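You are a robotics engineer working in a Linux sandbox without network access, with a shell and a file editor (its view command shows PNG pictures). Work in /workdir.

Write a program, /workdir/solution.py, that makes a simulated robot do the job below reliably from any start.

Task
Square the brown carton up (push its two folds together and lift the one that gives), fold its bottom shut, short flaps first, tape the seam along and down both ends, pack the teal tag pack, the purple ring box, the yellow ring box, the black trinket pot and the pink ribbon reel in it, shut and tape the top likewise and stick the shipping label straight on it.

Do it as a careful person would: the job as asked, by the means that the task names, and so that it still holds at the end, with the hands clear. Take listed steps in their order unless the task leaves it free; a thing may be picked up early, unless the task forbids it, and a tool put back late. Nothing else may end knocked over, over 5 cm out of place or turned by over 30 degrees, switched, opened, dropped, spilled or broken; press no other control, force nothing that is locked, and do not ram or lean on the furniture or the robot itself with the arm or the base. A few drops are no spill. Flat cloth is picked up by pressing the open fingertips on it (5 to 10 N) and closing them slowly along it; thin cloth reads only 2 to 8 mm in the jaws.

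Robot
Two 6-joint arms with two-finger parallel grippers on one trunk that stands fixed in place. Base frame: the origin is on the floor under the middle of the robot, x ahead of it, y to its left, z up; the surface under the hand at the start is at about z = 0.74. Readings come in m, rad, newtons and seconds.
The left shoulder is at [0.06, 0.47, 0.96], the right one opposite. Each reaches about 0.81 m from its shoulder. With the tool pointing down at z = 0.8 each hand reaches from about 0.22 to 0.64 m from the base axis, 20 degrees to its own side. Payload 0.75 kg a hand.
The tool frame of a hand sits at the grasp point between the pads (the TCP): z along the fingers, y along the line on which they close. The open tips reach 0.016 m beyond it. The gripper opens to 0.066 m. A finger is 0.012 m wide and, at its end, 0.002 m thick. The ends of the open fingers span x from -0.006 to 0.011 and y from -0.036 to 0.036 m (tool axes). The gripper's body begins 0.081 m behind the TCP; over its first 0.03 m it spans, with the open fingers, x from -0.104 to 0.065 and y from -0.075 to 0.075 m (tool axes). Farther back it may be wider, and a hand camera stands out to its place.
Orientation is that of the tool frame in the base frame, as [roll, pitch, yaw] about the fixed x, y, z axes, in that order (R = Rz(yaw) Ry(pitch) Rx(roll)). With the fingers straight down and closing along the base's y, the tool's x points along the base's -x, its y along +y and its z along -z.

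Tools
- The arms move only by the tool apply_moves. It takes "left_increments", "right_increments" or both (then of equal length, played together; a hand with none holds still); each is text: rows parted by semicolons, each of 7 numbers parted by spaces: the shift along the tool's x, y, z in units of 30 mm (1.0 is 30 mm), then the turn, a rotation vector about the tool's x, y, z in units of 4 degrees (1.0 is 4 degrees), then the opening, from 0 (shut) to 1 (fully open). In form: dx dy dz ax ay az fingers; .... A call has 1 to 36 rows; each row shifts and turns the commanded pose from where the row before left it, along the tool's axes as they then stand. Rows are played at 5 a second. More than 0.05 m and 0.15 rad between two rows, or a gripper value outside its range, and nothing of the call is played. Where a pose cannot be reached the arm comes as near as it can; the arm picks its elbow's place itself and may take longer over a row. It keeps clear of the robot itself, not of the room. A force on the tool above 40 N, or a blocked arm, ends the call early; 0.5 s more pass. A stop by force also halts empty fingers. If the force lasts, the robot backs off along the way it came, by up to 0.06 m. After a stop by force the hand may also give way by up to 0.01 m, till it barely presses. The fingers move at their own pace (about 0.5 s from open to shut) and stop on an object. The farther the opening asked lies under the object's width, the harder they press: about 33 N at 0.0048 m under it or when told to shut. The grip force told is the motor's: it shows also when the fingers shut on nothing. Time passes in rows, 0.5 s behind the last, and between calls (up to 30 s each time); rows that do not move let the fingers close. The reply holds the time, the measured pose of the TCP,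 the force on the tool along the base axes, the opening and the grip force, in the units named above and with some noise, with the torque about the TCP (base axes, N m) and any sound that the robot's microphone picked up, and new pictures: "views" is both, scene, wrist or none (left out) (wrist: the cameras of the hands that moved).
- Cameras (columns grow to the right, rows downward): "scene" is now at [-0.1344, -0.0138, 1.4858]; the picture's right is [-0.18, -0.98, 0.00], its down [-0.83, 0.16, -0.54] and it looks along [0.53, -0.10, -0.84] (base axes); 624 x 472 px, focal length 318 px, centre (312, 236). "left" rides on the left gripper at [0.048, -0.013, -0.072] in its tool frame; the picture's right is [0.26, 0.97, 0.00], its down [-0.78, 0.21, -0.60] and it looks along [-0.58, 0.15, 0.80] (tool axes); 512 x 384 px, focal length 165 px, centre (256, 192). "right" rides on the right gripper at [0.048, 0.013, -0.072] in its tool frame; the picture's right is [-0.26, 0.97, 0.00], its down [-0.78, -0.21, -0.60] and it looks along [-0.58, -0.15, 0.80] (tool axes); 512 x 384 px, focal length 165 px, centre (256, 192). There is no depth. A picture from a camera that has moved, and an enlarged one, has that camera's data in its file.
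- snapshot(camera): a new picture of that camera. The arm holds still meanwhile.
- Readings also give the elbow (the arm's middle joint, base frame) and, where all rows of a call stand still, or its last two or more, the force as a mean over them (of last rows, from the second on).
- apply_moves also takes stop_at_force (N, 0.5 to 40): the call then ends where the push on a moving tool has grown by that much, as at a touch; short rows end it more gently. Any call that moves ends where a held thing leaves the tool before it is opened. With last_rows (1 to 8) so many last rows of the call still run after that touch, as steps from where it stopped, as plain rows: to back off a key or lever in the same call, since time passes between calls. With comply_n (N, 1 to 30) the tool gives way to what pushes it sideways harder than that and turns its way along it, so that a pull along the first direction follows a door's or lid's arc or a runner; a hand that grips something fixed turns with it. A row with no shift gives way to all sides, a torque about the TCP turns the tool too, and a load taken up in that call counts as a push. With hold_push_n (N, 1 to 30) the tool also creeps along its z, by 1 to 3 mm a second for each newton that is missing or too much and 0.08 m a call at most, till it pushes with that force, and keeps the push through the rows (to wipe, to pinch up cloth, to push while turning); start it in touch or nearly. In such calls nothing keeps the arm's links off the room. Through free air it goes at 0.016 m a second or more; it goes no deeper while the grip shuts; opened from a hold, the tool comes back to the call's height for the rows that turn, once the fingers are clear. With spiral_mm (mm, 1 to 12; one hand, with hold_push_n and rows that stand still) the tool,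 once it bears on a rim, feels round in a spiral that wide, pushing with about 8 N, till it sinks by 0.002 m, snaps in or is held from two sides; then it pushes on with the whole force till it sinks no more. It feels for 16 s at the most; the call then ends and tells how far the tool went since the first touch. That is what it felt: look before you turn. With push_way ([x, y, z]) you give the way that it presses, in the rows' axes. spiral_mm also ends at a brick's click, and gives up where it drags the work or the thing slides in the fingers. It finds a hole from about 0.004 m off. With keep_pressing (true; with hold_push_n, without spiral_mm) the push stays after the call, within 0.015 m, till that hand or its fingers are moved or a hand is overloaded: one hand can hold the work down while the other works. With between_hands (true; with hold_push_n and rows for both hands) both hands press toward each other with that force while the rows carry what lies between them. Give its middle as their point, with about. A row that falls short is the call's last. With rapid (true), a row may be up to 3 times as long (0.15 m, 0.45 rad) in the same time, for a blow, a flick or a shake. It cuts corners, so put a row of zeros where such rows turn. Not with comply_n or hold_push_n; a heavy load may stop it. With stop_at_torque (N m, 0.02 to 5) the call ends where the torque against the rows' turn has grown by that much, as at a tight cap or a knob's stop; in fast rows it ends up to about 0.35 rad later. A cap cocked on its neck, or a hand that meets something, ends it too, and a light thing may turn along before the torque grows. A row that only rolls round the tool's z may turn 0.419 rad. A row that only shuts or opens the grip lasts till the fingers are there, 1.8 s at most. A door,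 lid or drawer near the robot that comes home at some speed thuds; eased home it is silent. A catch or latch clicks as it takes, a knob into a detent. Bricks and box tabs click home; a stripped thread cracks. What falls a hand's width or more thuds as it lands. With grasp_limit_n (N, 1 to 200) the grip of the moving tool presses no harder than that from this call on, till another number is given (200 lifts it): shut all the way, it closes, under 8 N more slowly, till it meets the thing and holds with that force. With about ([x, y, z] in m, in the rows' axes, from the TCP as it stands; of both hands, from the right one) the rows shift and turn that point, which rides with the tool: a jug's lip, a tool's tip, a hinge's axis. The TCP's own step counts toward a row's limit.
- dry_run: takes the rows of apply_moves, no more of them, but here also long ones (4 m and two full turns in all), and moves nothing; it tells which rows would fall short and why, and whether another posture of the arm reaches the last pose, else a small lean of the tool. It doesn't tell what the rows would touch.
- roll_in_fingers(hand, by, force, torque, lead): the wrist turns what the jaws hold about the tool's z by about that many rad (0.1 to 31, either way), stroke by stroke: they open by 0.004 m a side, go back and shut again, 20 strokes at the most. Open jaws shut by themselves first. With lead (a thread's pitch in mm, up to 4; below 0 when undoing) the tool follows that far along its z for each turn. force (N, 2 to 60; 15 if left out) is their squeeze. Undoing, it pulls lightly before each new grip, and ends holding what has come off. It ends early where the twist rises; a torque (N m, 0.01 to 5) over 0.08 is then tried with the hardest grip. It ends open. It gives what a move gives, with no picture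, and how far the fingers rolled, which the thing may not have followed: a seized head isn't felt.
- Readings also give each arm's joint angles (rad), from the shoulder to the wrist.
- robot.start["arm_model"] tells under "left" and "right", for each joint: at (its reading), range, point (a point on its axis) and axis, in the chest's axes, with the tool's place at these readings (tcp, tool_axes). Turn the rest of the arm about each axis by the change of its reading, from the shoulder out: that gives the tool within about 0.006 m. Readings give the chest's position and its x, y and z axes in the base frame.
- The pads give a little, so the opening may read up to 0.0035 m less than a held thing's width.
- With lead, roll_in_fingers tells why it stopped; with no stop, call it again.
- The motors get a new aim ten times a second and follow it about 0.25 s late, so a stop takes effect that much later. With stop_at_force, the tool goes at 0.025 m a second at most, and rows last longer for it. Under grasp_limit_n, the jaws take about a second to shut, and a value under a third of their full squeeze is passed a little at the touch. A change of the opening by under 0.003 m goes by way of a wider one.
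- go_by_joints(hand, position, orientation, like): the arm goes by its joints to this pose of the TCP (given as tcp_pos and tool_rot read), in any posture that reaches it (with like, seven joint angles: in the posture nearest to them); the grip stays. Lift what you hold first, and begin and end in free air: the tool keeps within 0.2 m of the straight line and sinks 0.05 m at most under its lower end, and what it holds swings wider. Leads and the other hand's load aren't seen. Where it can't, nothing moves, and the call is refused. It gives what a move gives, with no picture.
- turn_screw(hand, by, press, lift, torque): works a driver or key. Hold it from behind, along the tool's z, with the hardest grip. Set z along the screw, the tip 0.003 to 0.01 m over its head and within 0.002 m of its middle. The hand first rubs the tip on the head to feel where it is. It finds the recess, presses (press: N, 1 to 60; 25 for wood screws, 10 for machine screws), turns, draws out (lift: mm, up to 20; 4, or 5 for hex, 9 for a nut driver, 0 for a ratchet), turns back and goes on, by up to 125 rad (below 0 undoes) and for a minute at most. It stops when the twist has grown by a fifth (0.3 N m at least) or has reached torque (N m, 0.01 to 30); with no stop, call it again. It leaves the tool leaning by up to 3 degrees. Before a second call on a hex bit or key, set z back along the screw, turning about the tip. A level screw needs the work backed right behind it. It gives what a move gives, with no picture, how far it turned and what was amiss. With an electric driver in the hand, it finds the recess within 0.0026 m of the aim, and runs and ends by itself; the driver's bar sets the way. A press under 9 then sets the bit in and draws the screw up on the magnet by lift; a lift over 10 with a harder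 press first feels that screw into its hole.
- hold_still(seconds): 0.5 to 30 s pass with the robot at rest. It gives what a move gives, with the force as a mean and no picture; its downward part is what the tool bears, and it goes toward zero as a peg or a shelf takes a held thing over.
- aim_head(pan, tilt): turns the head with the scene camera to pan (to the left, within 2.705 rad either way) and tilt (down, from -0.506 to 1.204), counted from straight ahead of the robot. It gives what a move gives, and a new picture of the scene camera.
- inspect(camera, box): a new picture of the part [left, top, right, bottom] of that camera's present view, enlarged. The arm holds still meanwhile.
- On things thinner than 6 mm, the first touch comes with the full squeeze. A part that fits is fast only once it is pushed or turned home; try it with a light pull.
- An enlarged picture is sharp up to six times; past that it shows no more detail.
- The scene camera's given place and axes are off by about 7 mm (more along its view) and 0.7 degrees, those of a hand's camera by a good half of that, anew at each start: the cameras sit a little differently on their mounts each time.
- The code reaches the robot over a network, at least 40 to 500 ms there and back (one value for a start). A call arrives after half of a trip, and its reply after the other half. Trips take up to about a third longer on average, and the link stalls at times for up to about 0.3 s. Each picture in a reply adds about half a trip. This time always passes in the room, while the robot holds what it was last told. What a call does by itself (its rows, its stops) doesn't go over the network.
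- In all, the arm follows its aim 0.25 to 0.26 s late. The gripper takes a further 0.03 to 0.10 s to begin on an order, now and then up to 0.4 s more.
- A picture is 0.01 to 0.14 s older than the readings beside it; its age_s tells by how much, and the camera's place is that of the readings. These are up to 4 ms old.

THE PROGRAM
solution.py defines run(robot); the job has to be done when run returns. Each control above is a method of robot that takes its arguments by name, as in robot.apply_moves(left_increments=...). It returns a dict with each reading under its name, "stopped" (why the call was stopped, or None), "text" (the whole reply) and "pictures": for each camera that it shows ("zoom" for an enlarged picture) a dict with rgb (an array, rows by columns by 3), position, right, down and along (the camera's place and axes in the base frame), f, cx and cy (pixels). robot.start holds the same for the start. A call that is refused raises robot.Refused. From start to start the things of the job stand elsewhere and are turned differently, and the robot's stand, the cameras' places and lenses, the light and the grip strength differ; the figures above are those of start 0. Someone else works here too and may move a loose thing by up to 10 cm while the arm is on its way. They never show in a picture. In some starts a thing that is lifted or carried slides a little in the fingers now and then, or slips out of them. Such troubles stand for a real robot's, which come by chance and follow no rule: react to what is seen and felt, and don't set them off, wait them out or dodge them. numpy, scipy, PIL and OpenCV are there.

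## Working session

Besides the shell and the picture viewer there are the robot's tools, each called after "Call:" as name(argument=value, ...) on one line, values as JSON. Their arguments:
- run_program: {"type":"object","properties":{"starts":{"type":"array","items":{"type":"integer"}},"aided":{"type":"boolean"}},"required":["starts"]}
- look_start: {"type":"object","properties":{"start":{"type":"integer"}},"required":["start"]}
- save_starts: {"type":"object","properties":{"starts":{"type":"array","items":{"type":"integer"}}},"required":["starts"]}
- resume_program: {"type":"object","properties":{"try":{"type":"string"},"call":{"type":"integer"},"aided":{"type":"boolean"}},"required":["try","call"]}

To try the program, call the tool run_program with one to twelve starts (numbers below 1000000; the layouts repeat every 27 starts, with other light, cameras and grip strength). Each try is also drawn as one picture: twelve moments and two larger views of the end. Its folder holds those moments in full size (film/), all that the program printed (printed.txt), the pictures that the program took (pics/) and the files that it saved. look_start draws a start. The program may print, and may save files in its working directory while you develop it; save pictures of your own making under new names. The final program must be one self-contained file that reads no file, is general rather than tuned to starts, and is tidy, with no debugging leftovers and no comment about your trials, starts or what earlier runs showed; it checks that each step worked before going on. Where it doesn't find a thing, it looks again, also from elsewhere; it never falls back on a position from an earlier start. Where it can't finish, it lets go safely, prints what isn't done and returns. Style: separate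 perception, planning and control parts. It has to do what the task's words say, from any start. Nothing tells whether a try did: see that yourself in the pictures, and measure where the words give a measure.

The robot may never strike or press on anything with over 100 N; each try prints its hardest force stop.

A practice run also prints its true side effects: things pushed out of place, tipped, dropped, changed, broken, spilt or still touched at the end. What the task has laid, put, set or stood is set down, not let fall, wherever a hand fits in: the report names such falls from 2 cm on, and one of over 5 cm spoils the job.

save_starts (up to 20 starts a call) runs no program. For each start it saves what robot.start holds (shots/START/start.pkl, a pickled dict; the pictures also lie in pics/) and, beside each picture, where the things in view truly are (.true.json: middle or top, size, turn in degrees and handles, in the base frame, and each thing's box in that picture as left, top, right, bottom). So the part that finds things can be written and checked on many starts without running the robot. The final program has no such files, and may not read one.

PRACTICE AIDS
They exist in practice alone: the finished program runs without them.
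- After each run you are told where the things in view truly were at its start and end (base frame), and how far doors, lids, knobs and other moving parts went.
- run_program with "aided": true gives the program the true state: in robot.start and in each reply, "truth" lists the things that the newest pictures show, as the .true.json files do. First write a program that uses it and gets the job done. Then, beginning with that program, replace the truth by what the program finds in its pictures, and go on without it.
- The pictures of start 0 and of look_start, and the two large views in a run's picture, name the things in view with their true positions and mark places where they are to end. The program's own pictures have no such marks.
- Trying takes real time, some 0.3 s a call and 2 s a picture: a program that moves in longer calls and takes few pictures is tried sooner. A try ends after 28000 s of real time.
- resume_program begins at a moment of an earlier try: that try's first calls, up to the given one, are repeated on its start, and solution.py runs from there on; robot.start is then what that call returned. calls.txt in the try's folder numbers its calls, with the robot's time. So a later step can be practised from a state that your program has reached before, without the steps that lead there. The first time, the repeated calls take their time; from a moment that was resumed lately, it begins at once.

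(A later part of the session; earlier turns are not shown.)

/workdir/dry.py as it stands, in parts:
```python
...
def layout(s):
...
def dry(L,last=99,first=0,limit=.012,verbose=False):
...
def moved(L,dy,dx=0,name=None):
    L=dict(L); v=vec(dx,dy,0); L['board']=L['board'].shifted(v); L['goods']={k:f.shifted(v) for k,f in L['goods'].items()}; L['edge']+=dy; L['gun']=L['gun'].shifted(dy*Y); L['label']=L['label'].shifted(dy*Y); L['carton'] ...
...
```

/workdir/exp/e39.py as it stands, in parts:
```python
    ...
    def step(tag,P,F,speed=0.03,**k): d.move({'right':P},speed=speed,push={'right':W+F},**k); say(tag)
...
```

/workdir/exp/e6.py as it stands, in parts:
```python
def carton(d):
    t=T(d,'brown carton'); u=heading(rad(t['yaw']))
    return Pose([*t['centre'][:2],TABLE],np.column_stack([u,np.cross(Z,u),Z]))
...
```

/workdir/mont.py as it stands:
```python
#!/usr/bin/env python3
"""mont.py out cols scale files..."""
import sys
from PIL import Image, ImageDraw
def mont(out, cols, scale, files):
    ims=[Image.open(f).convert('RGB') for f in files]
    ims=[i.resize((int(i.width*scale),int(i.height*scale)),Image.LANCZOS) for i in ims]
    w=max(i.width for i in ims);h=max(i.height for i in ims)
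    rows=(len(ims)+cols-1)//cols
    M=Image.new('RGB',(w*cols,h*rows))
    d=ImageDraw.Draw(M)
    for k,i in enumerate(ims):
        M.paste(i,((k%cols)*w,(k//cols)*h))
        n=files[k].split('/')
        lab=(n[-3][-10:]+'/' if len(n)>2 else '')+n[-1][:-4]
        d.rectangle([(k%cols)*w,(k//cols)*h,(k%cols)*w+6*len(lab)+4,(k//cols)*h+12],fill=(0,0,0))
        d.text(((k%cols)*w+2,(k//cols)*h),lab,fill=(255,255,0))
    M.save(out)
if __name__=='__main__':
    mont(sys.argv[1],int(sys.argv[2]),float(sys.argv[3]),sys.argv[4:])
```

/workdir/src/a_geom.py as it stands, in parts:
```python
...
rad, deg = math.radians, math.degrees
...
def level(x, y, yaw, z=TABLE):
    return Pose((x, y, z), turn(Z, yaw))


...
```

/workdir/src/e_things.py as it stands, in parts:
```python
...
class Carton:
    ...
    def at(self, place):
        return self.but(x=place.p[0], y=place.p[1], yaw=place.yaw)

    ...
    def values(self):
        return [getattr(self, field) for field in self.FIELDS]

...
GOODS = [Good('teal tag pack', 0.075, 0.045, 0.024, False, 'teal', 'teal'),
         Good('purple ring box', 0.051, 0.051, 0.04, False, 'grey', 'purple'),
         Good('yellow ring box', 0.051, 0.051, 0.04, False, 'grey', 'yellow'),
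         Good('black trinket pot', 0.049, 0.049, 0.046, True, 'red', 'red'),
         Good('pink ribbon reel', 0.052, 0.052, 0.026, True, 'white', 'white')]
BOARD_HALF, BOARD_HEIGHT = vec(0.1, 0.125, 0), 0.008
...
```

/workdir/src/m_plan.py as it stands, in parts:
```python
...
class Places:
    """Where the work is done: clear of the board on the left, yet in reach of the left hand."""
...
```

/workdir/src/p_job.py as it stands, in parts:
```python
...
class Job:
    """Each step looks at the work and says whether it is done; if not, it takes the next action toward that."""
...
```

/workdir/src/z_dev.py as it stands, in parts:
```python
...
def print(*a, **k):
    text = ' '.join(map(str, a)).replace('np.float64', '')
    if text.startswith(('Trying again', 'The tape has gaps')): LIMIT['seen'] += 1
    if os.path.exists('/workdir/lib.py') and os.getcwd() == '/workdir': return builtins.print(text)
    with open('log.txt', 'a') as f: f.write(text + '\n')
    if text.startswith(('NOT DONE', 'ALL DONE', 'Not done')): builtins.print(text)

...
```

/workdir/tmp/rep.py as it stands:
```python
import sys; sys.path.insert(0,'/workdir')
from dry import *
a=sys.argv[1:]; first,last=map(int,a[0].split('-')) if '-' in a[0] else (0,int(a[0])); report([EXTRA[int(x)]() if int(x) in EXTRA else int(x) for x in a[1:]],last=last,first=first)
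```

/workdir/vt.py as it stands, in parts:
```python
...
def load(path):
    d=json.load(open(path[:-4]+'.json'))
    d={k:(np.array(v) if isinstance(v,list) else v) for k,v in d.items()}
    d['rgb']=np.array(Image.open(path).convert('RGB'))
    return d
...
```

```bash
cd /workdir; cat dry.py; (timeout 280 python3 tmp/rep.py 13 0 6 > tmp/r1.txt 2>&1 &) ; timeout 280 python3 tmp/rep.py 13 9 13 > tmp/r2.txt 2>&1; sleep 5; cut -c1-200 tmp/r1.txt | tail -30; cut -c1-200 tmp/r2.txt | tail -30
```

```text
"""offline kinematic run of the Job with stubbed eyes; prints the tightest clearances per action"""
from lib import *
import json,glob,sys,inspect
def layout(s):
    T={}
    for f in glob.glob('/workdir/shots/%d/pics/*.true.json'%s):
        t=json.load(open(f)); t=t if isinstance(t,list) else t.get('things',t); T.update({o['name']:o for o in t})
    for f in glob.glob('/workdir/runs/066_start%d/truth.pkl'%s): T.update(pickle.load(open(f,'rb')))
    L={}; o=T['black work board']; L['board']=level(*o['centre'][:2],rad(o['yaw']))
    edge=min(L['board'].at(BOARD_HALF*(a,b,0))[1] for a in (-1,1) for b in (-1,1)); L['edge']=edge
    o=T['shipping label']; L['label']=level(*o['centre'][:2],rad(o['yaw']+90),.815)
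    o=T.get('red tape gun'); L['gun']=level(*o['centre'][:2],rad(o['yaw']))@Pose(vec(.142,-.051,0)+HUB) if o else level(*{3:(.501,-.495),5:(.52,-.423),7:(.578,-.412),8:(.501,-.419),9:(.551,-.433),13:(.527,-.517)}[s],0)
    yaw=rad(T['brown carton inside']['yaw']); c=vec(*T['brown carton']['centre']) if 'brown carton' in T else vec(*T['brown carton back wall']['centre'])-.15*heading(yaw)
    L['carton']=Carton('lying',*c[:2],yaw,2)
    L['goods']={g.name:level(*T[g.name]['centre'][:2],rad(T[g.name]['yaw']+90),.748) for g in GOODS}
    return L
CARDF=Figure(panels=[(vec(.61,-.4,.74),vec(.15,0,.26),.7*Y)])
class FakeRobot:
    Refused=RuntimeError
    start={'left_joint angles':[0.916,0.349,0,1.272,0,1.541,0.915],'right_joint angles':[0.726,0.199,0,1.442,0,1.52,0.721],'left_gripper_width':.066,'right_gripper_width':.066,'left_ft_force':[0,0,0],'right_ft_force':[0,0,0],'time':0}
def outline(op):
    w=np.array([[a,b,z] for a in (-.03,.03) for b in (-.03,.03) for z in (-.15,-.19,-.23)]); return np.r_[hand_outline(op),w]
def part_of(p): return 'finger' if p[2]>-.06 else 'wrist' if p[2]<-.14 else 'd405' if p[0]<-.06 else 'cube' if p[0]>.035 else 'rail'
def near(F,P):
    corner,a,b=F.panels.transpose(1,0,2); off=P[:,None]-corner
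    for side in (a,b): off=off-side*np.clip((off*side).sum(2)/(side*side).sum(1),0,1)[...,None]
    d=np.linalg.norm(off,axis=2).min(1); return d.min(),d.argmin()
def dry(L,last=99,first=0,limit=.012,verbose=False):
    g=globals(); job=Job(FakeRobot()); d=job.driver; W={}; clock=[0]
    job.board,job.places,job.label,job.gun,job.goods,job.carton=L['board'],Places(L['board']),L['label'],L['gun'],dict(L['goods']),L['carton']
    def rec(action,key,v,lim,info=''):
        if v<lim and v<W.get((action,key),(9,))[0]: W[action,key]=(v,info)
    def play(paths,free=(),**o):
        st=[f for f in inspect.stack(0) if f.filename.endswith('p_job.py') or f.filename.endswith('n_gun.py')]; names=[f.function for f in st]
        action='/'.join(n for n in names[::-1] if n not in ('persist','<lambda>','seal','square_up','pack','turn_over','open_top','close','roll','press','lay','fly','<genexpr>','shape'))+':%s'%job.carton.stance[:4]
        gliding=inspect.stack(0)[1].function in ('glide','swing'); n=max(map(len,paths.values())); clock[0]+=.2*n+1
        held=[f.frame.f_locals.get('good') for f in st if f.function in ('take','move_good','put_in')]
        obs={'goods':sum([x.body.placed(job.goods[x.name]) for x in GOODS if x.name in job.goods and x not in held],Figure.block(vec(5,5,5),vec(6,6,6))),'feeder':FEEDER.placed(job.label),'card':Figure(panels=[(vec(.62,L['gun'].p[1]+.09,.74),vec(.15,0,.26),.42*Y)]),'plate':BASE_PLATE}
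        if job.roller is None and not set(names)&{'take_gun','put_gun_back'}: obs['gun']=GUN.figure.placed(job.gun)
        if gliding: obs['carton']=job.carton.figure
        for k in range(n):
            for h,p in paths.items():
                a=d.arms[h]; a.posture,a.opening,a.push=p[min(k,len(p)-1)]; a.read_joints=a.posture.copy(); a.width=.022 if job.roller is not None or 'take_gun' in names else a.opening
            O={h:outline(a.opening) for h,a in d.arms.items()}; P={h:a.aim.at(O[h]) for h,a in d.arms.items()}
            for h in paths:
                q=d.arms[h].posture; M=ARMS[h]
                rec(action,h[0]+' joint',M.margin(q),.08,np.degrees(q).round()); rec(action,h[0]+' span',.606-np.linalg.norm(M.links(q)[1]-M.shoulder),.012)
                if not gliding: rec(action,h[0]+' q4',abs(q[4]),.2)
                for nme,F in obs.items():
                    v,i=near(F,P[h]); rec(action,h[0]+' '+nme,v,limit,part_of(O[h][i])+' line%d'%st[0].lineno)
                m=O[h][:,2]<-.06; rec(action,h[0]+' table',P[h][m,2].min()-TABLE,limit)
                if h=='right' and job.roller is not None:
                    G=GUN_FIGURE.placed(d.right.aim@job.roller.hold); pts=G.points(G.stations(.015))
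                    for nme,F in obs.items(): rec(action,'GUN '+nme,near(F,pts)[0],limit)
            if job.roller is not None:
                G=GUN_FIGURE.placed(d.right.aim@job.roller.hold); pts=G.points(G.stations(.015))
                rec(action,'GUN left',spatial.distance.cdist(pts,P['left']).min(),2*limit,'line%d'%st[0].lineno)
            rec(action,'hands',spatial.distance.cdist(P['left'],P['right']).min(),limit,'line%d'%st[0].lineno)
        d.heard='heard: rip, snap' if 'lay' in names else ''
        if not gliding:
            F=job.carton.figure; pts=F.points(F.stations(.015))
            for nme in ('goods','feeder','card','gun'):
                if nme in obs and 'shape' not in names: rec(action,'CARTON '+nme,near(obs[nme],pts)[0],limit)
    def swing(h,q): rec('swing '+h,'q4',0,1,np.degrees(q).round()); a=d.arms[h]; play({h:[(a.posture+(q-a.posture)*s,a.opening,0*Z) for s in np.linspace(0,1,6)]})
    d.play=play; d.swing=swing; d.call=lambda *a,**k:None
    job.snap=job.mark=job.show=job.told=job.check_pinch=job.check_grip=lambda *a,**k:None
    job.eyes.zoom=job.eyes.look=job.eyes.refit=lambda *a,**k:None
    def fc(p,gs,*a): clock[0]+=4; return gs[0],1.
    import lib; Roller.told_roll=lambda *a:None
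    ns=Job.seal.__globals__; ns.update(find_carton=fc,carton_now=lambda p,c:c,tape_share=lambda *a:1,gun_in_hand=lambda p,t:(GUN_HELD,1.),print=lambda *a,**k:(verbose or str(a[0]).startswith(('Try','With'))) and sys.stdout.write(' '.join(map(str,a))+'\n'))
    def tf(s,p,c,r,floor=None):
        if s is not LABEL: return (job.gun if s is GUN else job.goods[s.name]),1.
        if np.linalg.norm(c-job.label.p)<.02: return job.label,float(d.left.opening>0)
        return job.carton.mouth@LABEL_SPOT,float(job.pressed)
    Thing.find=tf; Good.is_at=lambda *a:True
    for a in d.arms.values(): a.posture=a.read_joints=PARKED*MIRROR[a.hand]
    if first>=6: job.carton=Carton('upright',0,0,0,90,-55,-30,-55,-35).at(job.places.packing)
    if first>=11: job.goods={}
    if first>=12: job.carton=Carton('upright',0,0,0,90,90,90,90,90).at(job.places.closing['upright'])
    for name,step,rounds in job.steps()[max(2,first):last+1]:
        if not job.persist(step,min(rounds,9)): print('NOT DONE',name); break
    return W,clock[0],job
def report(starts,**k):
    A={}
    for s in starts:
        L=layout(s) if isinstance(s,int) else s; s=L.get('name',s); W,t,_=dry(L,**k); print(s,'edge %.3f t %.0f'%(L['edge'],t))
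        for key,(v,i) in W.items(): A.setdefault(key,[]).append((v,s,i))
    for key,l in A.items():
        l.sort(key=lambda x:x[0]); print(*key,'%.3f'%l[0][0],l[0][2],'starts',[x[1] for x in l])
def moved(L,dy,dx=0,name=None):
    L=dict(L); v=vec(dx,dy,0); L['board']=L['board'].shifted(v); L['goods']={k:f.shifted(v) for k,f in L['goods'].items()}; L['edge']+=dy; L['gun']=L['gun'].shifted(dy*Y); L['label']=L['label'].shifted(dy*Y); L['carton']=L['carton'].but(y=L['carton'].y+dy); L['name']=name; return L
EXTRA={14:lambda:moved(layout(11),-.076,name=14),15:lambda:moved(layout(3),-.008,.09,name=15)}
0 edge 0.012 t 1351
6 edge 0.062 t 1387
bend_flap:lyin r plate 0.009 rail line246 starts [0, 6]
crease_short_flaps:upen hands 0.008 line424 starts [0, 6]
swing left q4 0.000 [ -63.   22.   91. -123.  -17.  125.] starts [0, 6]
swing right q4 0.000 [ -3. -20. 140. -48. -17. -13.] starts [0, 6]
crease_short_flaps:upri hands 0.008 line424 starts [0, 6]
tape/put_gun_back:upri GUN plate 0.012  starts [0, 6]
stick_label/take_label:upri l feeder 0.000 finger line847 starts [6, 0]
drag:lyin CARTON card 0.000  starts [6]
squeeze:lyin l goods 0.011 cube line285 starts [6]
tape/take_gun:upen r q4 0.084  starts [6]
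tape/put_gun_back:upen r q4 0.094  starts [6]
tape/take_gun:upri r q4 0.084  starts [6]
tape/put_gun_back:upri r q4 0.094  starts [6]
9 edge 0.112 t 1371
13 edge 0.012 t 1349
swing right q4 0.000 [ 52.  23. 108.  61. -17.  39.] starts [9, 13]
bend_flap:lyin r plate 0.009 rail line246 starts [9, 13]
crease_short_flaps:upen hands 0.008 line424 starts [9, 13]
swing left q4 0.000 [ -63.   22.   91. -123.  -17.  125.] starts [9, 13]
tape/take_gun:upen r q4 0.018  starts [9, 13]
tape/put_gun_back:upen r q4 0.019  starts [9, 13]
crease_short_flaps:upri hands 0.008 line424 starts [9, 13]
tape/take_gun:upri r q4 0.018  starts [9, 13]
tape/put_gun_back:upri GUN plate 0.012  starts [9, 13]
tape/put_gun_back:upri r q4 0.019  starts [9, 13]
stick_label/take_label:upri l feeder 0.000 finger line847 starts [13, 9]
drag:lyin CARTON gun 0.000  starts [13]
```

Call:
save_starts(starts=[14,15,16,17,18,19,20,21,22,23,24,25,26])

```text
shots/14: start.pkl, pics/000_scene.true.json, pics/000_right.true.json, pics/000_left.true.json
shots/15: start.pkl, pics/000_scene.true.json, pics/000_right.true.json, pics/000_left.true.json
shots/16: start.pkl, pics/000_scene.true.json, pics/000_right.true.json, pics/000_left.true.json
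shots/17: start.pkl, pics/000_scene.true.json, pics/000_right.true.json, pics/000_left.true.json
shots/18: start.pkl, pics/000_scene.true.json, pics/000_right.true.json, pics/000_left.true.json
shots/19: start.pkl, pics/000_scene.true.json, pics/000_right.true.json, pics/000_left.true.json
shots/20: start.pkl, pics/000_scene.true.json, pics/000_right.true.json, pics/000_left.true.json
shots/21: start.pkl, pics/000_scene.true.json, pics/000_right.true.json, pics/000_left.true.json
shots/22: start.pkl, pics/000_scene.true.json, pics/000_right.true.json, pics/000_left.true.json
shots/23: start.pkl, pics/000_scene.true.json, pics/000_right.true.json, pics/000_left.true.json
shots/24: start.pkl, pics/000_scene.true.json, pics/000_right.true.json, pics/000_left.true.json
shots/25: start.pkl, pics/000_scene.true.json, pics/000_right.true.json, pics/000_left.true.json
shots/26: start.pkl, pics/000_scene.true.json, pics/000_right.true.json, pics/000_left.true.json
```

```bash
cd /workdir
./py <<'EOF'
import json,glob
for s in range(0,27):
    T={}
    for f in glob.glob('/workdir/shots/%d/pics/*.true.json'%s):
        t=json.load(open(f)); t=t if isinstance(t,list) else t.get('things',t); T.update({o['name']:o for o in t})
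    def g(n):
        o=T.get(n); return '(%.3f %.3f %4.0f)'%(*o['centre'][:2],o['yaw']) if o else '-'*18
    o=T['black work board']; B=level(*o['centre'][:2],rad(o['yaw'])); edge=min(B.at(BOARD_HALF*(a,b,0))[1] for a in (-1,1) for b in (-1,1))
    print(s,'edge %.3f'%edge,'board',g('black work board'),'carton',g('brown carton'),g('brown carton inside'),'gun',g('red tape gun'),'label',g('shipping label'))
EOF
```

```text
Traceback (most recent call last):
  File "/workdir/tmp/_py14428.py", line 11, in <module>
    print(s,'edge %.3f'%edge,'board',g('black work board'),'carton',g('brown carton'),g('brown carton inside'),'gun',g('red tape gun'),'label',g('shipping label'))
                                                                                      ~^^^^^^^^^^^^^^^^^^^^^^^
  File "/workdir/tmp/_py14428.py", line 9, in g
    o=T.get(n); return '(%.3f %.3f %4.0f)'%(*o['centre'][:2],o['yaw']) if o else '-'*18
                                             ~^^^^^^^^^^
KeyError: 'centre'
```

```bash
cd /workdir; ./py <<'EOF'
import json,glob
for s in range(0,27):
    T={}
    for f in glob.glob('/workdir/shots/%d/pics/*.true.json'%s):
        t=json.load(open(f)); t=t if isinstance(t,list) else t.get('things',t); T.update({o['name']:o for o in t})
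    def g(n):
        o=T.get(n); return '(%.3f %.3f %4.0f)'%(*o['centre'][:2],o['yaw']) if o else '-'*18
    o=T['black work board']; B=level(*o['centre'][:2],rad(o['yaw'])); edge=min(B.at(BOARD_HALF*(a,b,0))[1] for a in (-1,1) for b in (-1,1))
    print(s,'edge %.3f'%edge,'board',g('black work board'),'carton',g('brown carton'),'gun',g('red tape gun'),'label',g('shipping label'), [k for k in T if k in ('brown carton inside',)]==[] and 'noinside' or '')
EOF
```

```text
0 edge 0.012 board (0.404 0.112  -90) carton (0.386 -0.152  -96) gun ------------------ label (0.627 0.111  -84) 
1 edge 0.058 board (0.447 0.158  -90) carton (0.441 -0.111  -62) gun ------------------ label (0.657 0.110  -68) 
2 edge 0.024 board (0.381 0.154  177) carton ------------------ gun ------------------ label (0.590 0.075  -90) 
3 edge -0.005 board (0.342 0.122 -179) carton (0.469 -0.170  -78) gun ------------------ label (0.584 0.111  -96) 
4 edge 0.108 board (0.410 0.210  -91) carton (0.434 -0.064  -61) gun ------------------ label (0.644 0.182  -69) 
5 edge 0.112 board (0.404 0.212  -90) carton (0.475 -0.043 -119) gun ------------------ label (0.597 0.226  -97) 
6 edge 0.062 board (0.454 0.162  -90) carton ------------------ gun ------------------ label (0.663 0.187  -96) 
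7 edge 0.112 board (0.454 0.212  -90) carton (0.419 -0.052  -85) gun ------------------ label (0.660 0.194  -89) 
8 edge 0.109 board (0.400 0.211  -91) carton (0.396 -0.107 -109) gun ------------------ label (0.590 0.169  -91) 
9 edge 0.112 board (0.404 0.212  -90) carton (0.412 -0.042 -113) gun ------------------ label (0.637 0.219  -94) 
10 edge 0.036 board (0.332 0.168  176) carton (0.370 -0.150  -64) gun ------------------ label (0.570 0.075 -117) Traceback (most recent call last):
  File "/workdir/tmp/_py14449.py", line 10, in <module>
    o=T['black work board']; B=level(*o['centre'][:2],rad(o['yaw'])); edge=min(B.at(BOARD_HALF*(a,b,0))[1] for a in (-1,1) for b in (-1,1))
      ~^^^^^^^^^^^^^^^^^^^^
KeyError: 'black work board'
```

```bash
cd /workdir; ./py <<'EOF'
import json,glob
for s in range(11,27):
    T={}
    for f in glob.glob('/workdir/shots/%d/pics/*.true.json'%s):
        t=json.load(open(f)); t=t if isinstance(t,list) else t.get('things',t); T.update({o['name']:o for o in t})
    def g(n):
        o=T.get(n); return '(%.3f %.3f %4.0f)'%(*o['centre'][:2],o['yaw']) if o else '-'*18
    o=T.get('black work board'); edge=9
    if o: B=level(*o['centre'][:2],rad(o['yaw'])); edge=min(B.at(BOARD_HALF*(a,b,0))[1] for a in (-1,1) for b in (-1,1))
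    print(s,'edge %.3f'%edge,'board',g('black work board'),'carton',g('brown carton'),'gun',g('red tape gun'),'label',g('shipping label'), [g.name[:4] for g in GOODS if g.name not in T])
EOF
./mont.py tmp/m.png 4 0.75 shots/{14,15,16,17,18,19,20,21,22,23,24,25,26}/pics/000_scene.png
```

```text
11 edge 9.000 board ------------------ carton (0.394 -0.102  -71) gun ------------------ label (0.618 0.066  -72) []
12 edge 0.012 board (0.404 0.112  -90) carton ------------------ gun ------------------ label (0.607 0.096 -106) []
13 edge 0.012 board (0.404 0.112  -90) carton ------------------ gun ------------------ label (0.618 0.087  -90) []
14 edge 0.048 board (0.354 0.173    0) carton (0.387 -0.185  -93) gun ------------------ label (0.618 0.087  -90) []
15 edge 0.023 board (0.362 0.161    8) carton ------------------ gun ------------------ label (0.643 0.087  -90) []
16 edge 0.012 board (0.404 0.112  -90) carton (0.454 -0.202  -97) gun ------------------ label (0.640 0.119  -99) []
17 edge -0.038 board (0.404 0.062  -90) carton ------------------ gun ------------------ label (0.609 0.048  -71) []
18 edge 0.011 board (0.398 0.113  -89) carton (0.427 -0.148  -92) gun ------------------ label (0.649 0.077  -84) []
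19 edge 0.107 board (0.412 0.209  -91) carton (0.442 -0.047 -119) gun ------------------ label (0.616 0.187  -70) []
20 edge -0.040 board (0.358 0.085    0) carton (0.426 -0.204  -84) gun ------------------ label (0.589 0.022  -64) []
21 edge 0.062 board (0.454 0.162  -90) carton ------------------ gun ------------------ label (0.638 0.165  -86) []
22 edge 9.000 board ------------------ carton (0.484 -0.179  -81) gun ------------------ label (0.636 0.115  -95) []
23 edge 0.012 board (0.404 0.112  -90) carton ------------------ gun ------------------ label (0.652 0.088  -80) []
24 edge 0.112 board (0.404 0.212  -90) carton (0.432 -0.053  -95) gun ------------------ label (0.624 0.216  -85) []
25 edge 0.058 board (0.450 0.162  -88) carton ------------------ gun ------------------ label (0.657 0.162  -72) []
26 edge 0.061 board (0.450 0.163  -91) carton (0.486 -0.151  -72) gun ------------------ label (0.660 0.133  -70) []
```

View /workdir/tmp/m.png

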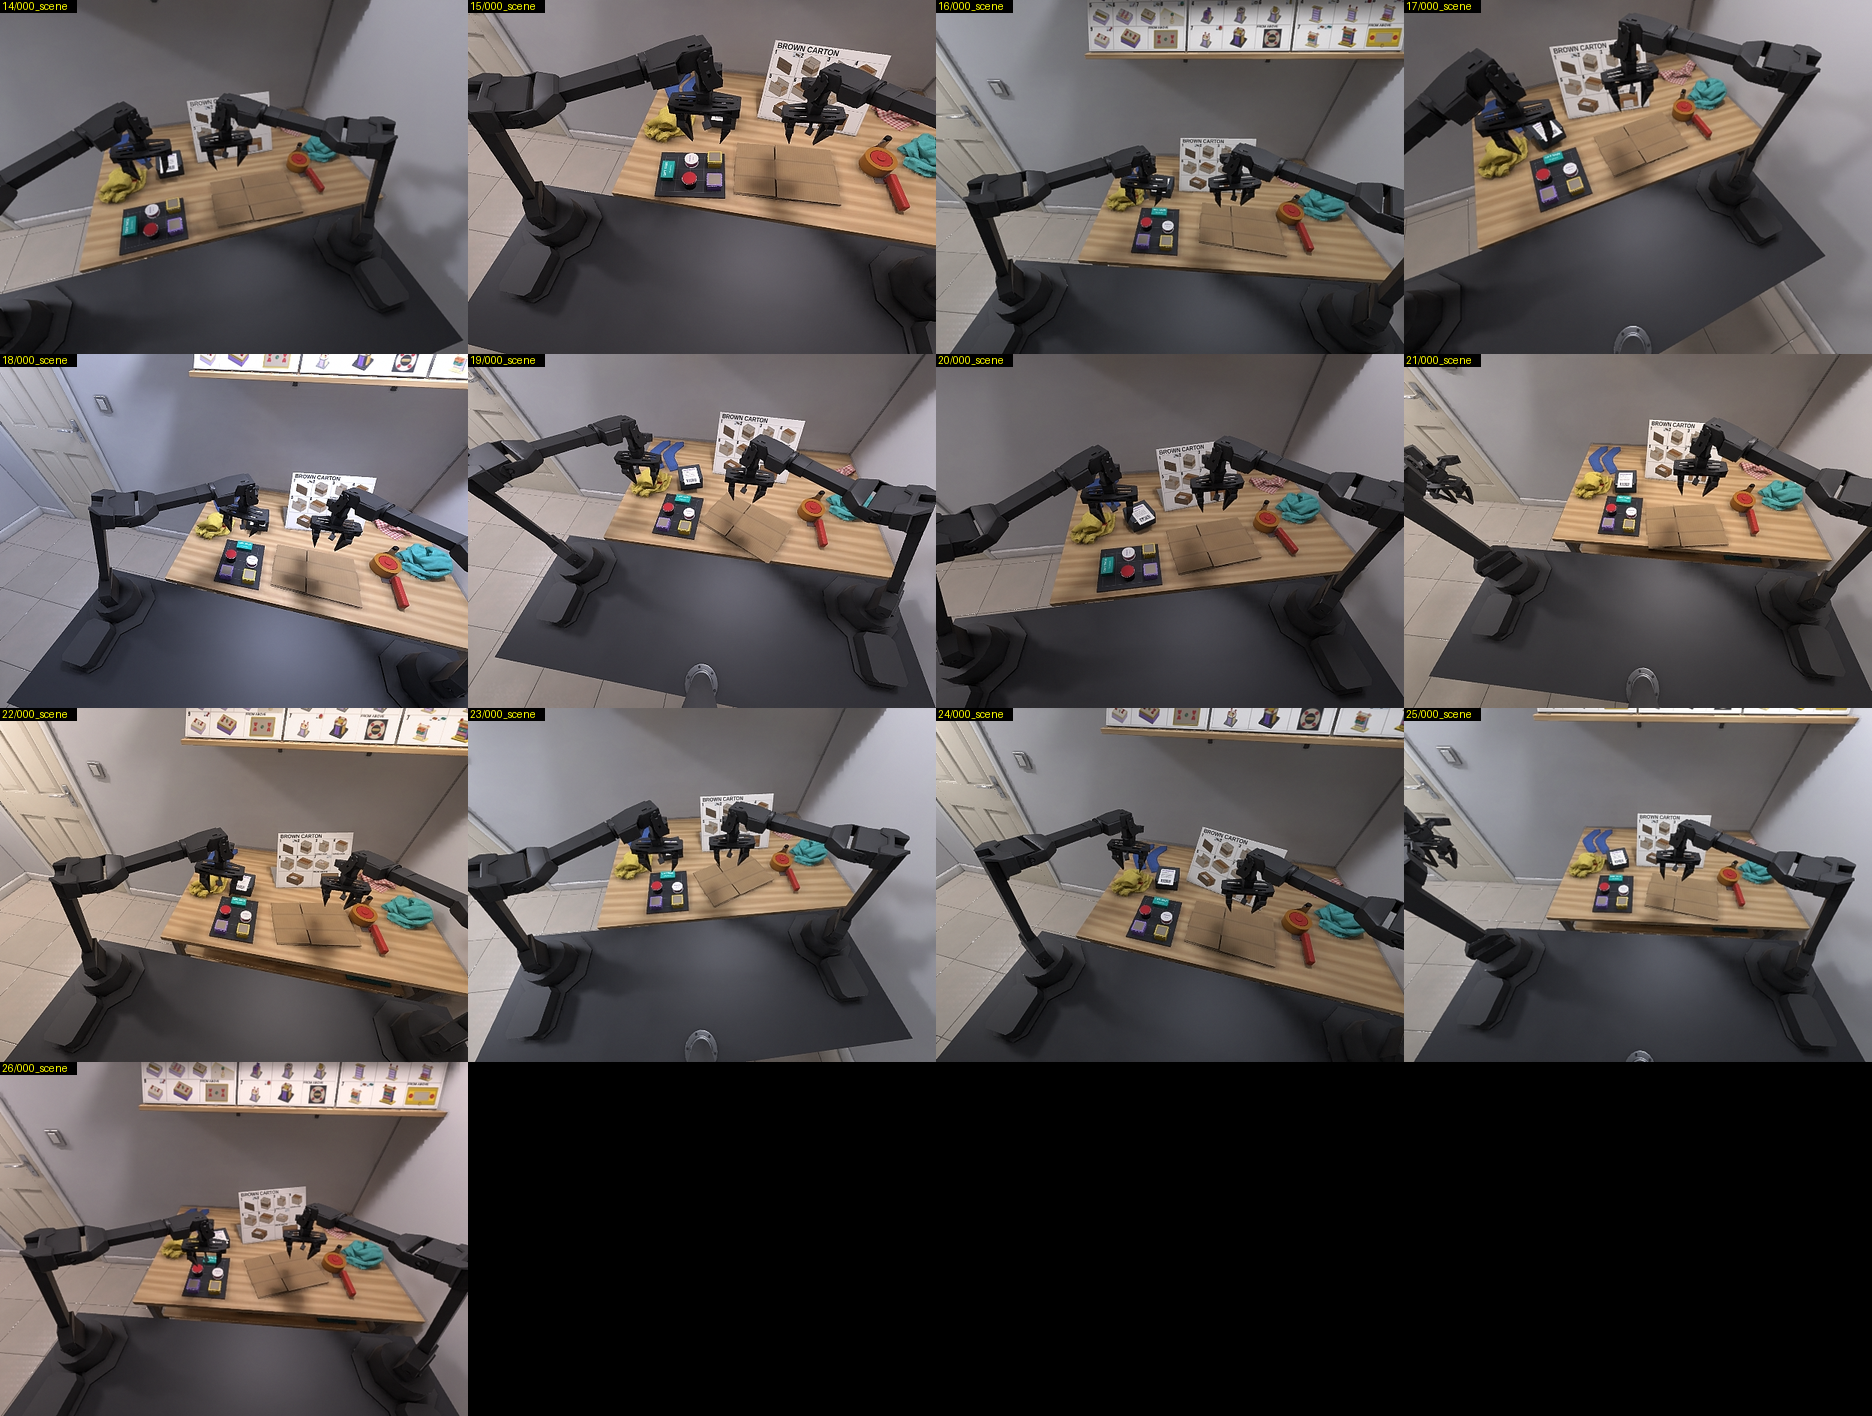

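```bash
cd /workdir; python3 - <<'EOF'
import sys; sys.path.insert(0,'tmp'); from ed import *
sub('dry.py',"13:(.527,-.517)}[s],0)","13:(.527,-.517)}.get(s,(.52,edge-.52)),0)")
sub('dry.py',"EXTRA={14:lambda:moved(layout(11),-.076,name=14),15:lambda:moved(layout(3),-.008,.09,name=15)}","EXTRA={}")
EOF
(timeout 280 python3 tmp/rep.py 13 17 > tmp/r1.txt 2>&1 &) ; timeout 280 python3 tmp/rep.py 13 20 > tmp/r2.txt 2>&1; sleep 8; cut -c1-200 tmp/r1.txt | tail -40; cut -c1-200 tmp/r2.txt | tail -40
```

```text
NOT DONE square the carton up
20 edge -0.040 t 159
```

```bash
cd /workdir; sleep 20; cut -c1-200 tmp/r1.txt | tail -40; cat > tmp/rv.py <<'EOF'
import sys; sys.path.insert(0,'/workdir')
from dry import *
L=layout(int(sys.argv[1])); print(L['carton'].values, L['gun'].p, Places(L['board']).flat.p)
import traceback
old=Job.persist
def persist(self,step,rounds):
    for _ in range(rounds):
        try:
            print('round',step.__name__,self.carton.stance,self.carton.values.round(3))
            if step(): return True
        except Trouble as t:
            print('TROUBLE',t,[f.name for f in traceback.extract_tb(t.__traceback__)]); return False
Job.persist=persist
dry(L,last=int(sys.argv[2]))
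EOF
python3 tmp/rv.py 20 2
```

```text
Trying again, as the left hand cannot reach [ 0.452 -0.152  0.798] pointing [ 0.35 -0.66 -0.67].
Trying again, as the left hand cannot reach [ 0.452 -0.152  0.798] pointing [ 0.35 -0.66 -0.67].
Trying again, as the left hand cannot reach [ 0.452 -0.152  0.798] pointing [ 0.35 -0.66 -0.67].
Trying again, as the left hand cannot reach [ 0.452 -0.152  0.798] pointing [ 0.35 -0.66 -0.67].
Trying again, as the left hand cannot reach [ 0.452 -0.152  0.798] pointing [ 0.35 -0.66 -0.67].
Trying again, as the left hand cannot reach [ 0.452 -0.152  0.798] pointing [ 0.35 -0.66 -0.67].
Trying again, as the left hand cannot reach [ 0.452 -0.152  0.798] pointing [ 0.35 -0.66 -0.67].
Trying again, as the left hand cannot reach [ 0.452 -0.152  0.798] pointing [ 0.35 -0.66 -0.67].
NOT DONE square the carton up
17 edge -0.038 t 248
drag:lyin CARTON gun 0.010  starts [17]
bend_flap:lyin l joint 0.006 [-57.  67.  40.  -9.  26.  12.] starts [17]
[(0.426), (-0.204), -1.4660765716752369, 2, 0, 0, 0, 0] [ 0.52 -0.56  0.74] [ 0.445 -0.185  0.74 ]Traceback (most recent call last):
  File "/workdir/tmp/rv.py", line 14, in <module>
    dry(L,last=int(sys.argv[2]))
    ~~~^^^^^^^^^^^^^^^^^^^^^^^^^
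  File "/workdir/dry.py", line 81, in dry
    if not job.persist(step,min(rounds,9)): print('NOT DONE',name); break
           ~~~~~~~~~~~^^^^^^^^^^^^^^^^^^^^
  File "/workdir/tmp/rv.py", line 9, in persist
    print('round',step.__name__,self.carton.stance,self.carton.values.round(3))
                                                   ^^^^^^^^^^^^^^^^^^^^^^^^
AttributeError: 'list' object has no attribute 'round'. Did you mean: 'count'?
```

```bash
cd /workdir; sed -i 's/self.carton.values.round(3)/np.round(self.carton.values,3)/' tmp/rv.py; python3 tmp/rv.py 20 2; sed -n 1,233p src/a_geom.py | grep -n "def \|class " ; sed -n 130,233p src/a_geom.py
```

```text
[(0.426), (-0.204), -1.4660765716752369, 2, 0, 0, 0, 0] [ 0.52 -0.56  0.74] [ 0.445 -0.185  0.74 ]
round square_up lying [ 0.426 -0.204 -1.466  2.     0.     0.     0.     0.   ]
round square_up lying [ 0.451 -0.185 -1.466  2.     0.     0.     0.     0.   ]
round square_up lying [ 0.451 -0.185 -1.466  2.     0.     0.     0.     0.   ]
round square_up lying [ 0.451 -0.185 -1.466  2.     0.     0.     0.     0.   ]
round square_up lying [ 0.451 -0.185 -1.466  2.     0.     0.     0.     0.   ]
round square_up lying [ 0.451 -0.185 -1.466  2.     0.     0.     0.     0.   ]
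round square_up lying [ 0.451 -0.185 -1.466  2.     0.     0.     0.     0.   ]
round square_up lying [ 0.451 -0.185 -1.466  2.     0.     0.     0.     0.   ]
round square_up lying [ 0.451 -0.185 -1.466  2.     0.     0.     0.     0.   ]
NOT DONE square the carton up
19:class Trouble(Exception):
23:def vec(*values):
27:def sin(degrees):
31:def cos(degrees):
35:def unit(v):
39:def turn(axis, angle):
45:def rotvec(matrix):
49:def wrap(angle, period=2 * math.pi):
53:def heading(angle):
57:def bearing(v):
61:class Pose:
64:    def __init__(self, p=(0, 0, 0), R=None):
68:    def __matmul__(self, other):
71:    def __repr__(self):
75:    def yaw(self):
78:    def inv(self):
81:    def at(self, *local):
85:    def local(self, point):
88:    def shifted(self, shift):
91:    def backed(self, distance):
95:    def turned(self, axis, angle, about=None):
100:    def toward(self, other, share):
104:    def gap(self, other):
108:def level(x, y, yaw, z=TABLE):
112:def nudge(six):
117:def tool_axes(fingers, closing):
124:class ArmModel:
133:    def __init__(self, hand):
138:    def from_reading(self, angles):
141:    def to_reading(self, q):
144:    def links(self, q):
154:    def tool(self, q):
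157:    def torques(self, q, force, point):
162:    def postures(self, pose):
178:    def margin(self, q):
182:    def solve(self, pose, near=None):
192:    def ease(self, q, poses):
202:    def start_for(self, poses):
206:    def chain(self, poses):
213:    def reaches(self, poses):
216:    def carried(self, q, shift):
223:    def legs(self, q, goal):
    STRAIGHT = 0.15  # rad; bent less, the wrist's two rolls cannot be told apart
    FLANGE = np.array([[0., 0, 1], [0, 1, 0], [-1, 0, 0]])

    def __init__(self, hand):
        side = -1 if hand == 'left' else 1
        self.shoulder = vec(0.06, -0.47 * side, 0.96)
        self.signs = vec(side, 1, 1, side, 1, side)

    def from_reading(self, angles):
        return np.delete(np.asarray(angles, float), 2) * self.signs

    def to_reading(self, q):
        return [float(a) for a in np.insert(q * self.signs, 2, 0.0)]

    def links(self, q):
        """Elbow, wrist and tool pose at joint angles q."""
        waist = turn(Z, q[0])
        lean = q[1] + self.CRANK
        elbow = self.shoulder + self.UPPER * waist @ vec(math.sin(lean), 0, math.cos(lean))
        fore = waist @ turn(Y, q[1] + q[2] - math.pi / 2)
        wrist = elbow + self.FORE * fore[:, 0]
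        R = fore @ turn(X, q[3]) @ turn(Y, q[4]) @ turn(X, q[5]) @ self.FLANGE
        return elbow, wrist, Pose(wrist + self.HAND * R[:, 2], R)

    def tool(self, q):
        return self.links(q)[2]

    def torques(self, q, force, point):
        """Joint torques that exert the force at a point given in the tool's frame."""
        here = self.tool(q).at(point)
        return np.array([(self.tool(q + step).at(point) - here) @ force / 1e-5 for step in 1e-5 * np.eye(6)])

    def postures(self, pose):
        """Both wrist postures that reach the pose (joint limits aside), or none."""
        d = pose.p - self.HAND * pose.R[:, 2] - self.shoulder
        span = np.linalg.norm(d)
        if not 0.03 < span < self.UPPER + self.FORE:
            return []
        inner = math.acos((self.UPPER ** 2 + span ** 2 - self.FORE ** 2) / (2 * self.UPPER * span))
        knee = math.acos((self.UPPER ** 2 + self.FORE ** 2 - span ** 2) / (2 * self.UPPER * self.FORE))
        lean = math.atan2(math.hypot(d[0], d[1]), d[2]) - inner
        q0, q1, q2 = bearing(d), lean - self.CRANK, math.pi - knee + self.CRANK
        M = (turn(Z, q0) @ turn(Y, q1 + q2 - math.pi / 2)).T @ pose.R @ self.FLANGE.T
        bend = math.acos(np.clip(M[0, 0], -1, 1))
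        q3, q5 = math.atan2(M[1, 0], -M[2, 0]), math.atan2(M[0, 1], M[0, 2])
        return [vec(q0, q1, q2, q3, bend, q5),
                vec(q0, q1, q2, wrap(q3 + math.pi), -bend, wrap(q5 + math.pi))]

    def margin(self, q):
        """How far (rad) the posture is from joint ends and from the stretched elbow."""
        return min(np.min(q - self.LOW), np.min(self.HIGH - q), q[2] - self.CRANK - 0.1)

    def solve(self, pose, near=None):
        """The posture nearest to `near` (else, where its joints allow, the one with the wrist bent forward), or None."""
        options = self.postures(pose)
        if not options:
            return None
        if near is None:
            return max(options, key=lambda q: min(self.margin(q), 0.2) + 0.01 * (q[4] > 0))
        options = [near + wrap(q - near) for q in options]
        return min(options, key=lambda q: np.abs(q - near).sum())

    def ease(self, q, poses):
        """The least room (rad, up to 0.3) that the joints have on the way from q through the poses."""
        least = 0.3
        for pose in poses:
            q = self.solve(pose, q)
            if q is None:
                return -1.0
            least = min(least, self.margin(q), q[2] - self.CRANK - 0.3)
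        return least

    def start_for(self, poses):
        """The posture at the first pose from which the others are best reached, or None."""
        return max(self.postures(poses[0]), key=lambda q: min(self.ease(q, poses), 0.2) + 0.01 * (q[4] > 0), default=None)

    def chain(self, poses):
        """Postures for the poses, with the wrist bent the same way in all."""
        postures = [self.start_for(poses)]
        for pose in poses[1:]:
            postures.append(self.solve(pose, postures[-1]))
        return postures

    def reaches(self, poses):
        return any(self.ease(q, poses) > 0.1 for q in self.postures(poses[0]))

    def carried(self, q, shift):
        """The posture that shifts the tool, as far as it can, without moving the wrist's joints."""
        goal = self.tool(q).p + shift
        low, high = self.LOW[:3] + (0, 0.02, 0.4), self.HIGH[:3] - 0.02
        arm = optimize.least_squares(lambda a: self.tool(np.r_[a, q[3:]]).p - goal, np.clip(q[:3], low, high), bounds=(low, high))
        return np.r_[arm.x, q[3:]]

    def legs(self, q, goal):
        """The way to the goal, as (posture, whether the wrist straightens on the way to it). Only its bend changes then."""
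        if abs(q[4] - goal[4]) < 0.1 or q[4] * goal[4] > 0 and abs(goal[4]) > min(self.STRAIGHT, abs(q[4])):
            return [(goal, False)]
        before = q + (goal - q) * min(1, q[4] / (q[4] - goal[4]))
        after = before.copy()
        before[4], after[4] = np.clip((q[4], goal[4]), -0.3, 0.3)
        return [(before, False), (after, True), (goal, False)]


ARMS = {hand: ArmModel(hand) for hand in HANDS}
```

```bash
cd /workdir; cat src/b_control.py
```

```text
# ======================================================================================
# Control: absolute moves on top of the robot's incremental rows
# ======================================================================================

OPEN, SHUT = 0.066, 0.0


class Arm:
    """One arm's state: where it is meant to be and what its motors were last told."""

    PLAY = vec(0.005, 0.011, 0.0085, 0.004, 0.0035, 0.006)  # how far each joint trails, by friction
    STIFFNESS = vec(80, 250, 250, 50, 80, 30)  # N m / rad
    PUSH_STEP = 4.0  # N a row

    def __init__(self, hand, reading):
        self.hand, self.model = hand, ARMS[hand]
        self.offsets = np.zeros(6)  # true joint angles less their readings
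        self.lead = np.zeros(6)
        self.push = np.zeros(3)  # the force that the tool is to exert
        self.strain = np.zeros(6)  # what the joints are told beyond their place for that force
        self.opening = OPEN
        self.carry()
        self.read(reading)
        self.anchor(1.0, self.joints)

    def carry(self, weight=0.0, centre=(0, 0, 0), contact=(0, 0, 0)):
        """Tell what is held: its weight, and where it has its centre and touches the work (tool frame)."""
        self.weight, self.centre, self.contact = weight, centre, contact

    def read(self, reading):
        self.read_joints = self.model.from_reading(reading[self.hand + '_joint angles'])
        self.width = reading[self.hand + '_gripper_width']
        self.force = np.array(reading[self.hand + '_ft_force'])  # DEV

    @property
    def joints(self):
        return self.read_joints + self.offsets

    @property
    def pose(self):
        return self.model.tool(self.joints)

    @property
    def aim(self):
        return self.model.tool(self.posture)

    @property
    def lag(self):
        """How far the tool stands from where it is meant to be."""
        return self.pose.gap(self.aim)[0]

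    def nearest(self, pose):
        """The posture for the pose that the joints have the shortest way to, or None."""
        return min((q for q in self.model.postures(pose) if self.model.margin(q) > 0),
                   key=lambda q: np.abs(q - self.posture).sum(), default=None)

    def anchor(self, share, posture=None):
        """Take it that the present command stands for a posture this much nearer to the measured one."""
        posture = self.posture if posture is None else posture
        self.posture = self.model.solve(self.model.tool(posture).toward(self.pose, share), self.joints)
        if self.posture is None:
            self.posture = self.joints
        self.command = self.model.tool(self.told(self.posture))

    def told(self, posture):
        """The joint angles that the motors have to be told for a posture."""
        return posture - self.offsets + self.lead + self.strain

    def halt(self):
        """Take it that the motors are told to stay where they are, as after a stop."""
        self.lead, self.strain, self.push = np.zeros(6), np.zeros(6), np.zeros(3)
        self.anchor(1.0)

    def set_offsets(self, offsets):
        self.posture, self.offsets = self.posture + offsets - self.offsets, offsets

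    def plan(self, poses):
        """The postures along the poses; raises where one is out of reach.

        Where the wrist comes nearly straight, the joints go evenly from the posture before to the one after.
        """
        postures, skipped = [self.posture], 0
        for k, pose in enumerate(poses):
            last = postures[-1]
            q = self.model.solve(pose, last)
            if q is not None and abs(q[4]) < self.model.STRAIGHT and k < len(poses) - 1:
                skipped += 1
                continue
            if q is None or self.model.margin(q) < min(0, self.model.margin(self.posture)):
                raise Trouble('the %s hand cannot reach %s' % (self.hand, pose))
            postures += [last + (q - last) * (i + 1) / (skipped + 1) for i in range(skipped + 1)]
            skipped = 0
        return postures[1:]

    def route(self, points):
        """The legs (see ArmModel.legs) through poses or postures; raises where one is out of reach."""
        legs = [(self.posture, False)]
        for goal in self.model.chain(points) if isinstance(points[0], Pose) else points:
            if goal is None or self.model.margin(goal) < min(0, self.model.margin(self.posture)):
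                raise Trouble('the %s hand cannot reach %s' % (self.hand, points[-1]))
            legs += self.model.legs(legs[-1][0], goal)
        return legs[1:]

    def row(self, posture, opening, push):
        """The increment that takes the arm to the posture, each joint led by its play."""
        self.lead = np.clip(self.lead + 8 * (posture - self.posture), -self.PLAY, self.PLAY)
        change = push - self.push
        self.push = self.push + change * min(1.0, self.PUSH_STEP / max(np.linalg.norm(change), 1e-9))
        self.strain = sum(self.model.torques(posture, force, point) / self.STIFFNESS
                          for force, point in ((self.push, self.contact), (self.weight * Z, self.centre)))
        step = self.command.inv() @ self.model.tool(self.told(posture))
        shift, angle = Pose().gap(step)
        step = Pose().toward(step, 1 / max(1, shift / 0.049, angle / 0.147))
        self.posture, self.command, self.opening = posture, self.command @ step, opening
        values = [*(step.p / 0.03), *(rotvec(step.R) / rad(4)), np.clip(opening / OPEN, 0, 1)]
        return ' '.join('%.4f' % v for v in values)


class Driver:
    """Plays paths of true, absolute tool poses with one or both arms. A move that is stopped raises Trouble."""

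    ROW_TIME, MAX_ROWS = 0.2, 36
    JOINT_STEP = 0.18  # rad; the most that a joint turns in a row
    ASTRAY = 0.07  # m; no contact holds a hand that far from its aim

    def __init__(self, robot):
        self.robot = robot
        self.arms = {hand: Arm(hand, robot.start) for hand in HANDS}
        self.left, self.right = self.arms['left'], self.arms['right']
        self.heard = ''  # the sounds of the last move
        self.reading = robot.start  # DEV

    def call(self, name, **arguments):
        try:
            reply = getattr(self.robot, name)(**arguments)
        except self.robot.Refused as refusal:
            raise Trouble('%s was refused: %s' % (name, refusal))
        if 'left_joint angles' in reply:
            self.reading = reply  # DEV
            for arm in self.arms.values():
                arm.read(reply)
        return reply

    def play(self, paths, free=(), **options):
        """Play {hand: [(posture, opening, push), ...]}, one a row.

        The hands in `free` touch nothing at the end, so their miss there corrects later commands.
        """
        easing = max((math.ceil(np.linalg.norm(self.arms[hand].push) / Arm.PUSH_STEP) for hand in free), default=0)
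        paths = {hand: [(self.arms[hand].posture, self.arms[hand].opening, path[0][2])] * easing + path
                 for hand, path in paths.items()}
        count = max(max(len(path), math.ceil(np.linalg.norm(path[-1][2] - self.arms[hand].push) / Arm.PUSH_STEP))
                    for hand, path in paths.items())
        self.heard = ''
        for first in range(0, count, self.MAX_ROWS):
            rows = range(first, min(count, first + self.MAX_ROWS))
            texts = {hand + '_increments': '; '.join(self.arms[hand].row(*path[min(k, len(path) - 1)]) for k in rows)
                     for hand, path in paths.items()}
            reply = self.call('apply_moves', views='none', **texts, **options)
            self.heard += ''.join(line for line in reply['text'].splitlines() if line.startswith('heard'))
            astray = 'out of reach' in reply['text'] or any(self.arms[hand].lag > self.ASTRAY for hand in paths)
            if astray or reply['stopped']: print('  ASTRAY #%d' % DEV['n'], rows, {h: (self.arms[h].posture.round(2), self.arms[h].joints.round(2), self.arms[h].pose.p.round(3), self.arms[h].force) for h in paths}, [l for l in reply['text'].splitlines() if 'reach' in l], [f.name + str(f.lineno) for f in __import__('traceback').extract_stack()[-5:-1]])  # DEV
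            if reply['stopped'] or astray:
                for hand in paths:
                    self.arms[hand].halt()
                raise Trouble('a move ended early: %s' % (reply['stopped'] or 'the arm did not follow'))
        for hand in free:
            arm = self.arms[hand]
            if arm.lag > 0.018: print('  MISS', hand, round(arm.lag, 3), arm.aim.p, arm.pose.p)  # DEV
            arm.anchor(0.6 if arm.lag < 0.02 else 1.0)

    def move(self, goals, speed=0.12, spin=0.55, rest=0, push=None, **options):
        """Move the hands in step along straight legs: {hand: pose or [pose or (pose, opening), ...]}."""
        legs = {}
        for hand, points in goals.items():
            opening, legs[hand] = self.arms[hand].opening, []
            for point in points if isinstance(points, list) else [points]:
                pose, opening = point if isinstance(point, tuple) else (point, opening)
                legs[hand].append((pose, opening))
        steps = {hand: [] for hand in goals}
        last = {hand: self.arms[hand].aim for hand in goals}
        for k in range(max(len(leg) for leg in legs.values())):
            now = {hand: leg[min(k, len(leg) - 1)] for hand, leg in legs.items()}
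            gaps = [last[hand].gap(pose) for hand, (pose, _) in now.items()]
            rows = max(1, *(math.ceil(max(d / speed, a / spin) / self.ROW_TIME - 1e-6) for d, a in gaps))
            for hand, (pose, opening) in now.items():
                steps[hand] += [(last[hand].toward(pose, (i + 1) / rows), opening) for i in range(rows)]
                last[hand] = pose
        plans = {hand: [self.arms[hand].posture, *self.arms[hand].plan([pose for pose, _ in path])] for hand, path in steps.items()}
        swings = np.max([np.abs(np.diff(plan, axis=0)).max(1) for plan in plans.values()], 0)
        shares = [(k, (i + 1) / parts) for k, parts in enumerate(1 + (swings // self.JOINT_STEP).astype(int)) for i in range(parts)]
        self.play({hand: [(plan[k] + (plan[k + 1] - plan[k]) * share, steps[hand][k][1], (push or {}).get(hand, np.zeros(3)))
                          for k, share in shares + shares[-1:] * rest] for hand, plan in plans.items()}, **options)

    def go(self, goals, **options):
        """Like move, for paths that end in free air."""
        self.move(goals, free=tuple(goals), **options)

    def grip(self, hand, width, **options):
        arm = self.arms[hand]
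        self.play({hand: [(arm.posture, width, arm.push)]}, **options)
        return arm.width

    def glide(self, goals, speed=0.17, spin=0.55, opening=None):
        """Go through free air along straight lines in joint space: {hand: pose, posture or a list of them}."""
        routes = {hand: self.arms[hand].route(points if isinstance(points, list) else [points]) for hand, points in goals.items()}
        while any(routes.values()):
            paths = {}
            for hand, route in routes.items():
                arm = self.arms[hand]
                if route and route[0][1]:
                    self.swing(hand, route.pop(0)[0])
                width = arm.opening if opening is None else opening[hand] if isinstance(opening, dict) else opening
                q = arm.posture
                while route and not route[0][1]:
                    stop = route.pop(0)[0]
                    fine = [arm.model.tool(q + (stop - q) * s) for s in np.linspace(0, 1, 21)]
                    seconds = 20 * max(max(d / speed, a / spin) for d, a in map(Pose.gap, fine, fine[1:]))
                    rows = max(1, math.ceil(max(seconds, np.abs(stop - q).max() / (2 * spin)) / self.ROW_TIME))
                    paths.setdefault(hand, []).extend((q + (stop - q) * (i + 1) / rows, width, np.zeros(3)) for i in range(rows))
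                    q = stop
            self.play(paths, free=tuple(paths))

    def swing(self, hand, posture):
        """Go to a posture by the robot's own joint move, which unlike rows can take the wrist through the straight."""
        arm = self.arms[hand]
        joints = arm.told(posture)
        pose = arm.model.tool(joints)
        reply = self.call('go_by_joints', hand=hand, position=pose.p.tolist(), like=arm.model.to_reading(joints),
                          orientation=Rotation.from_matrix(pose.R).as_euler('xyz').tolist())
        if reply['stopped']:
            arm.halt()
            raise Trouble('a move ended early: %s' % reply['stopped'])
        arm.anchor(1.0)
```

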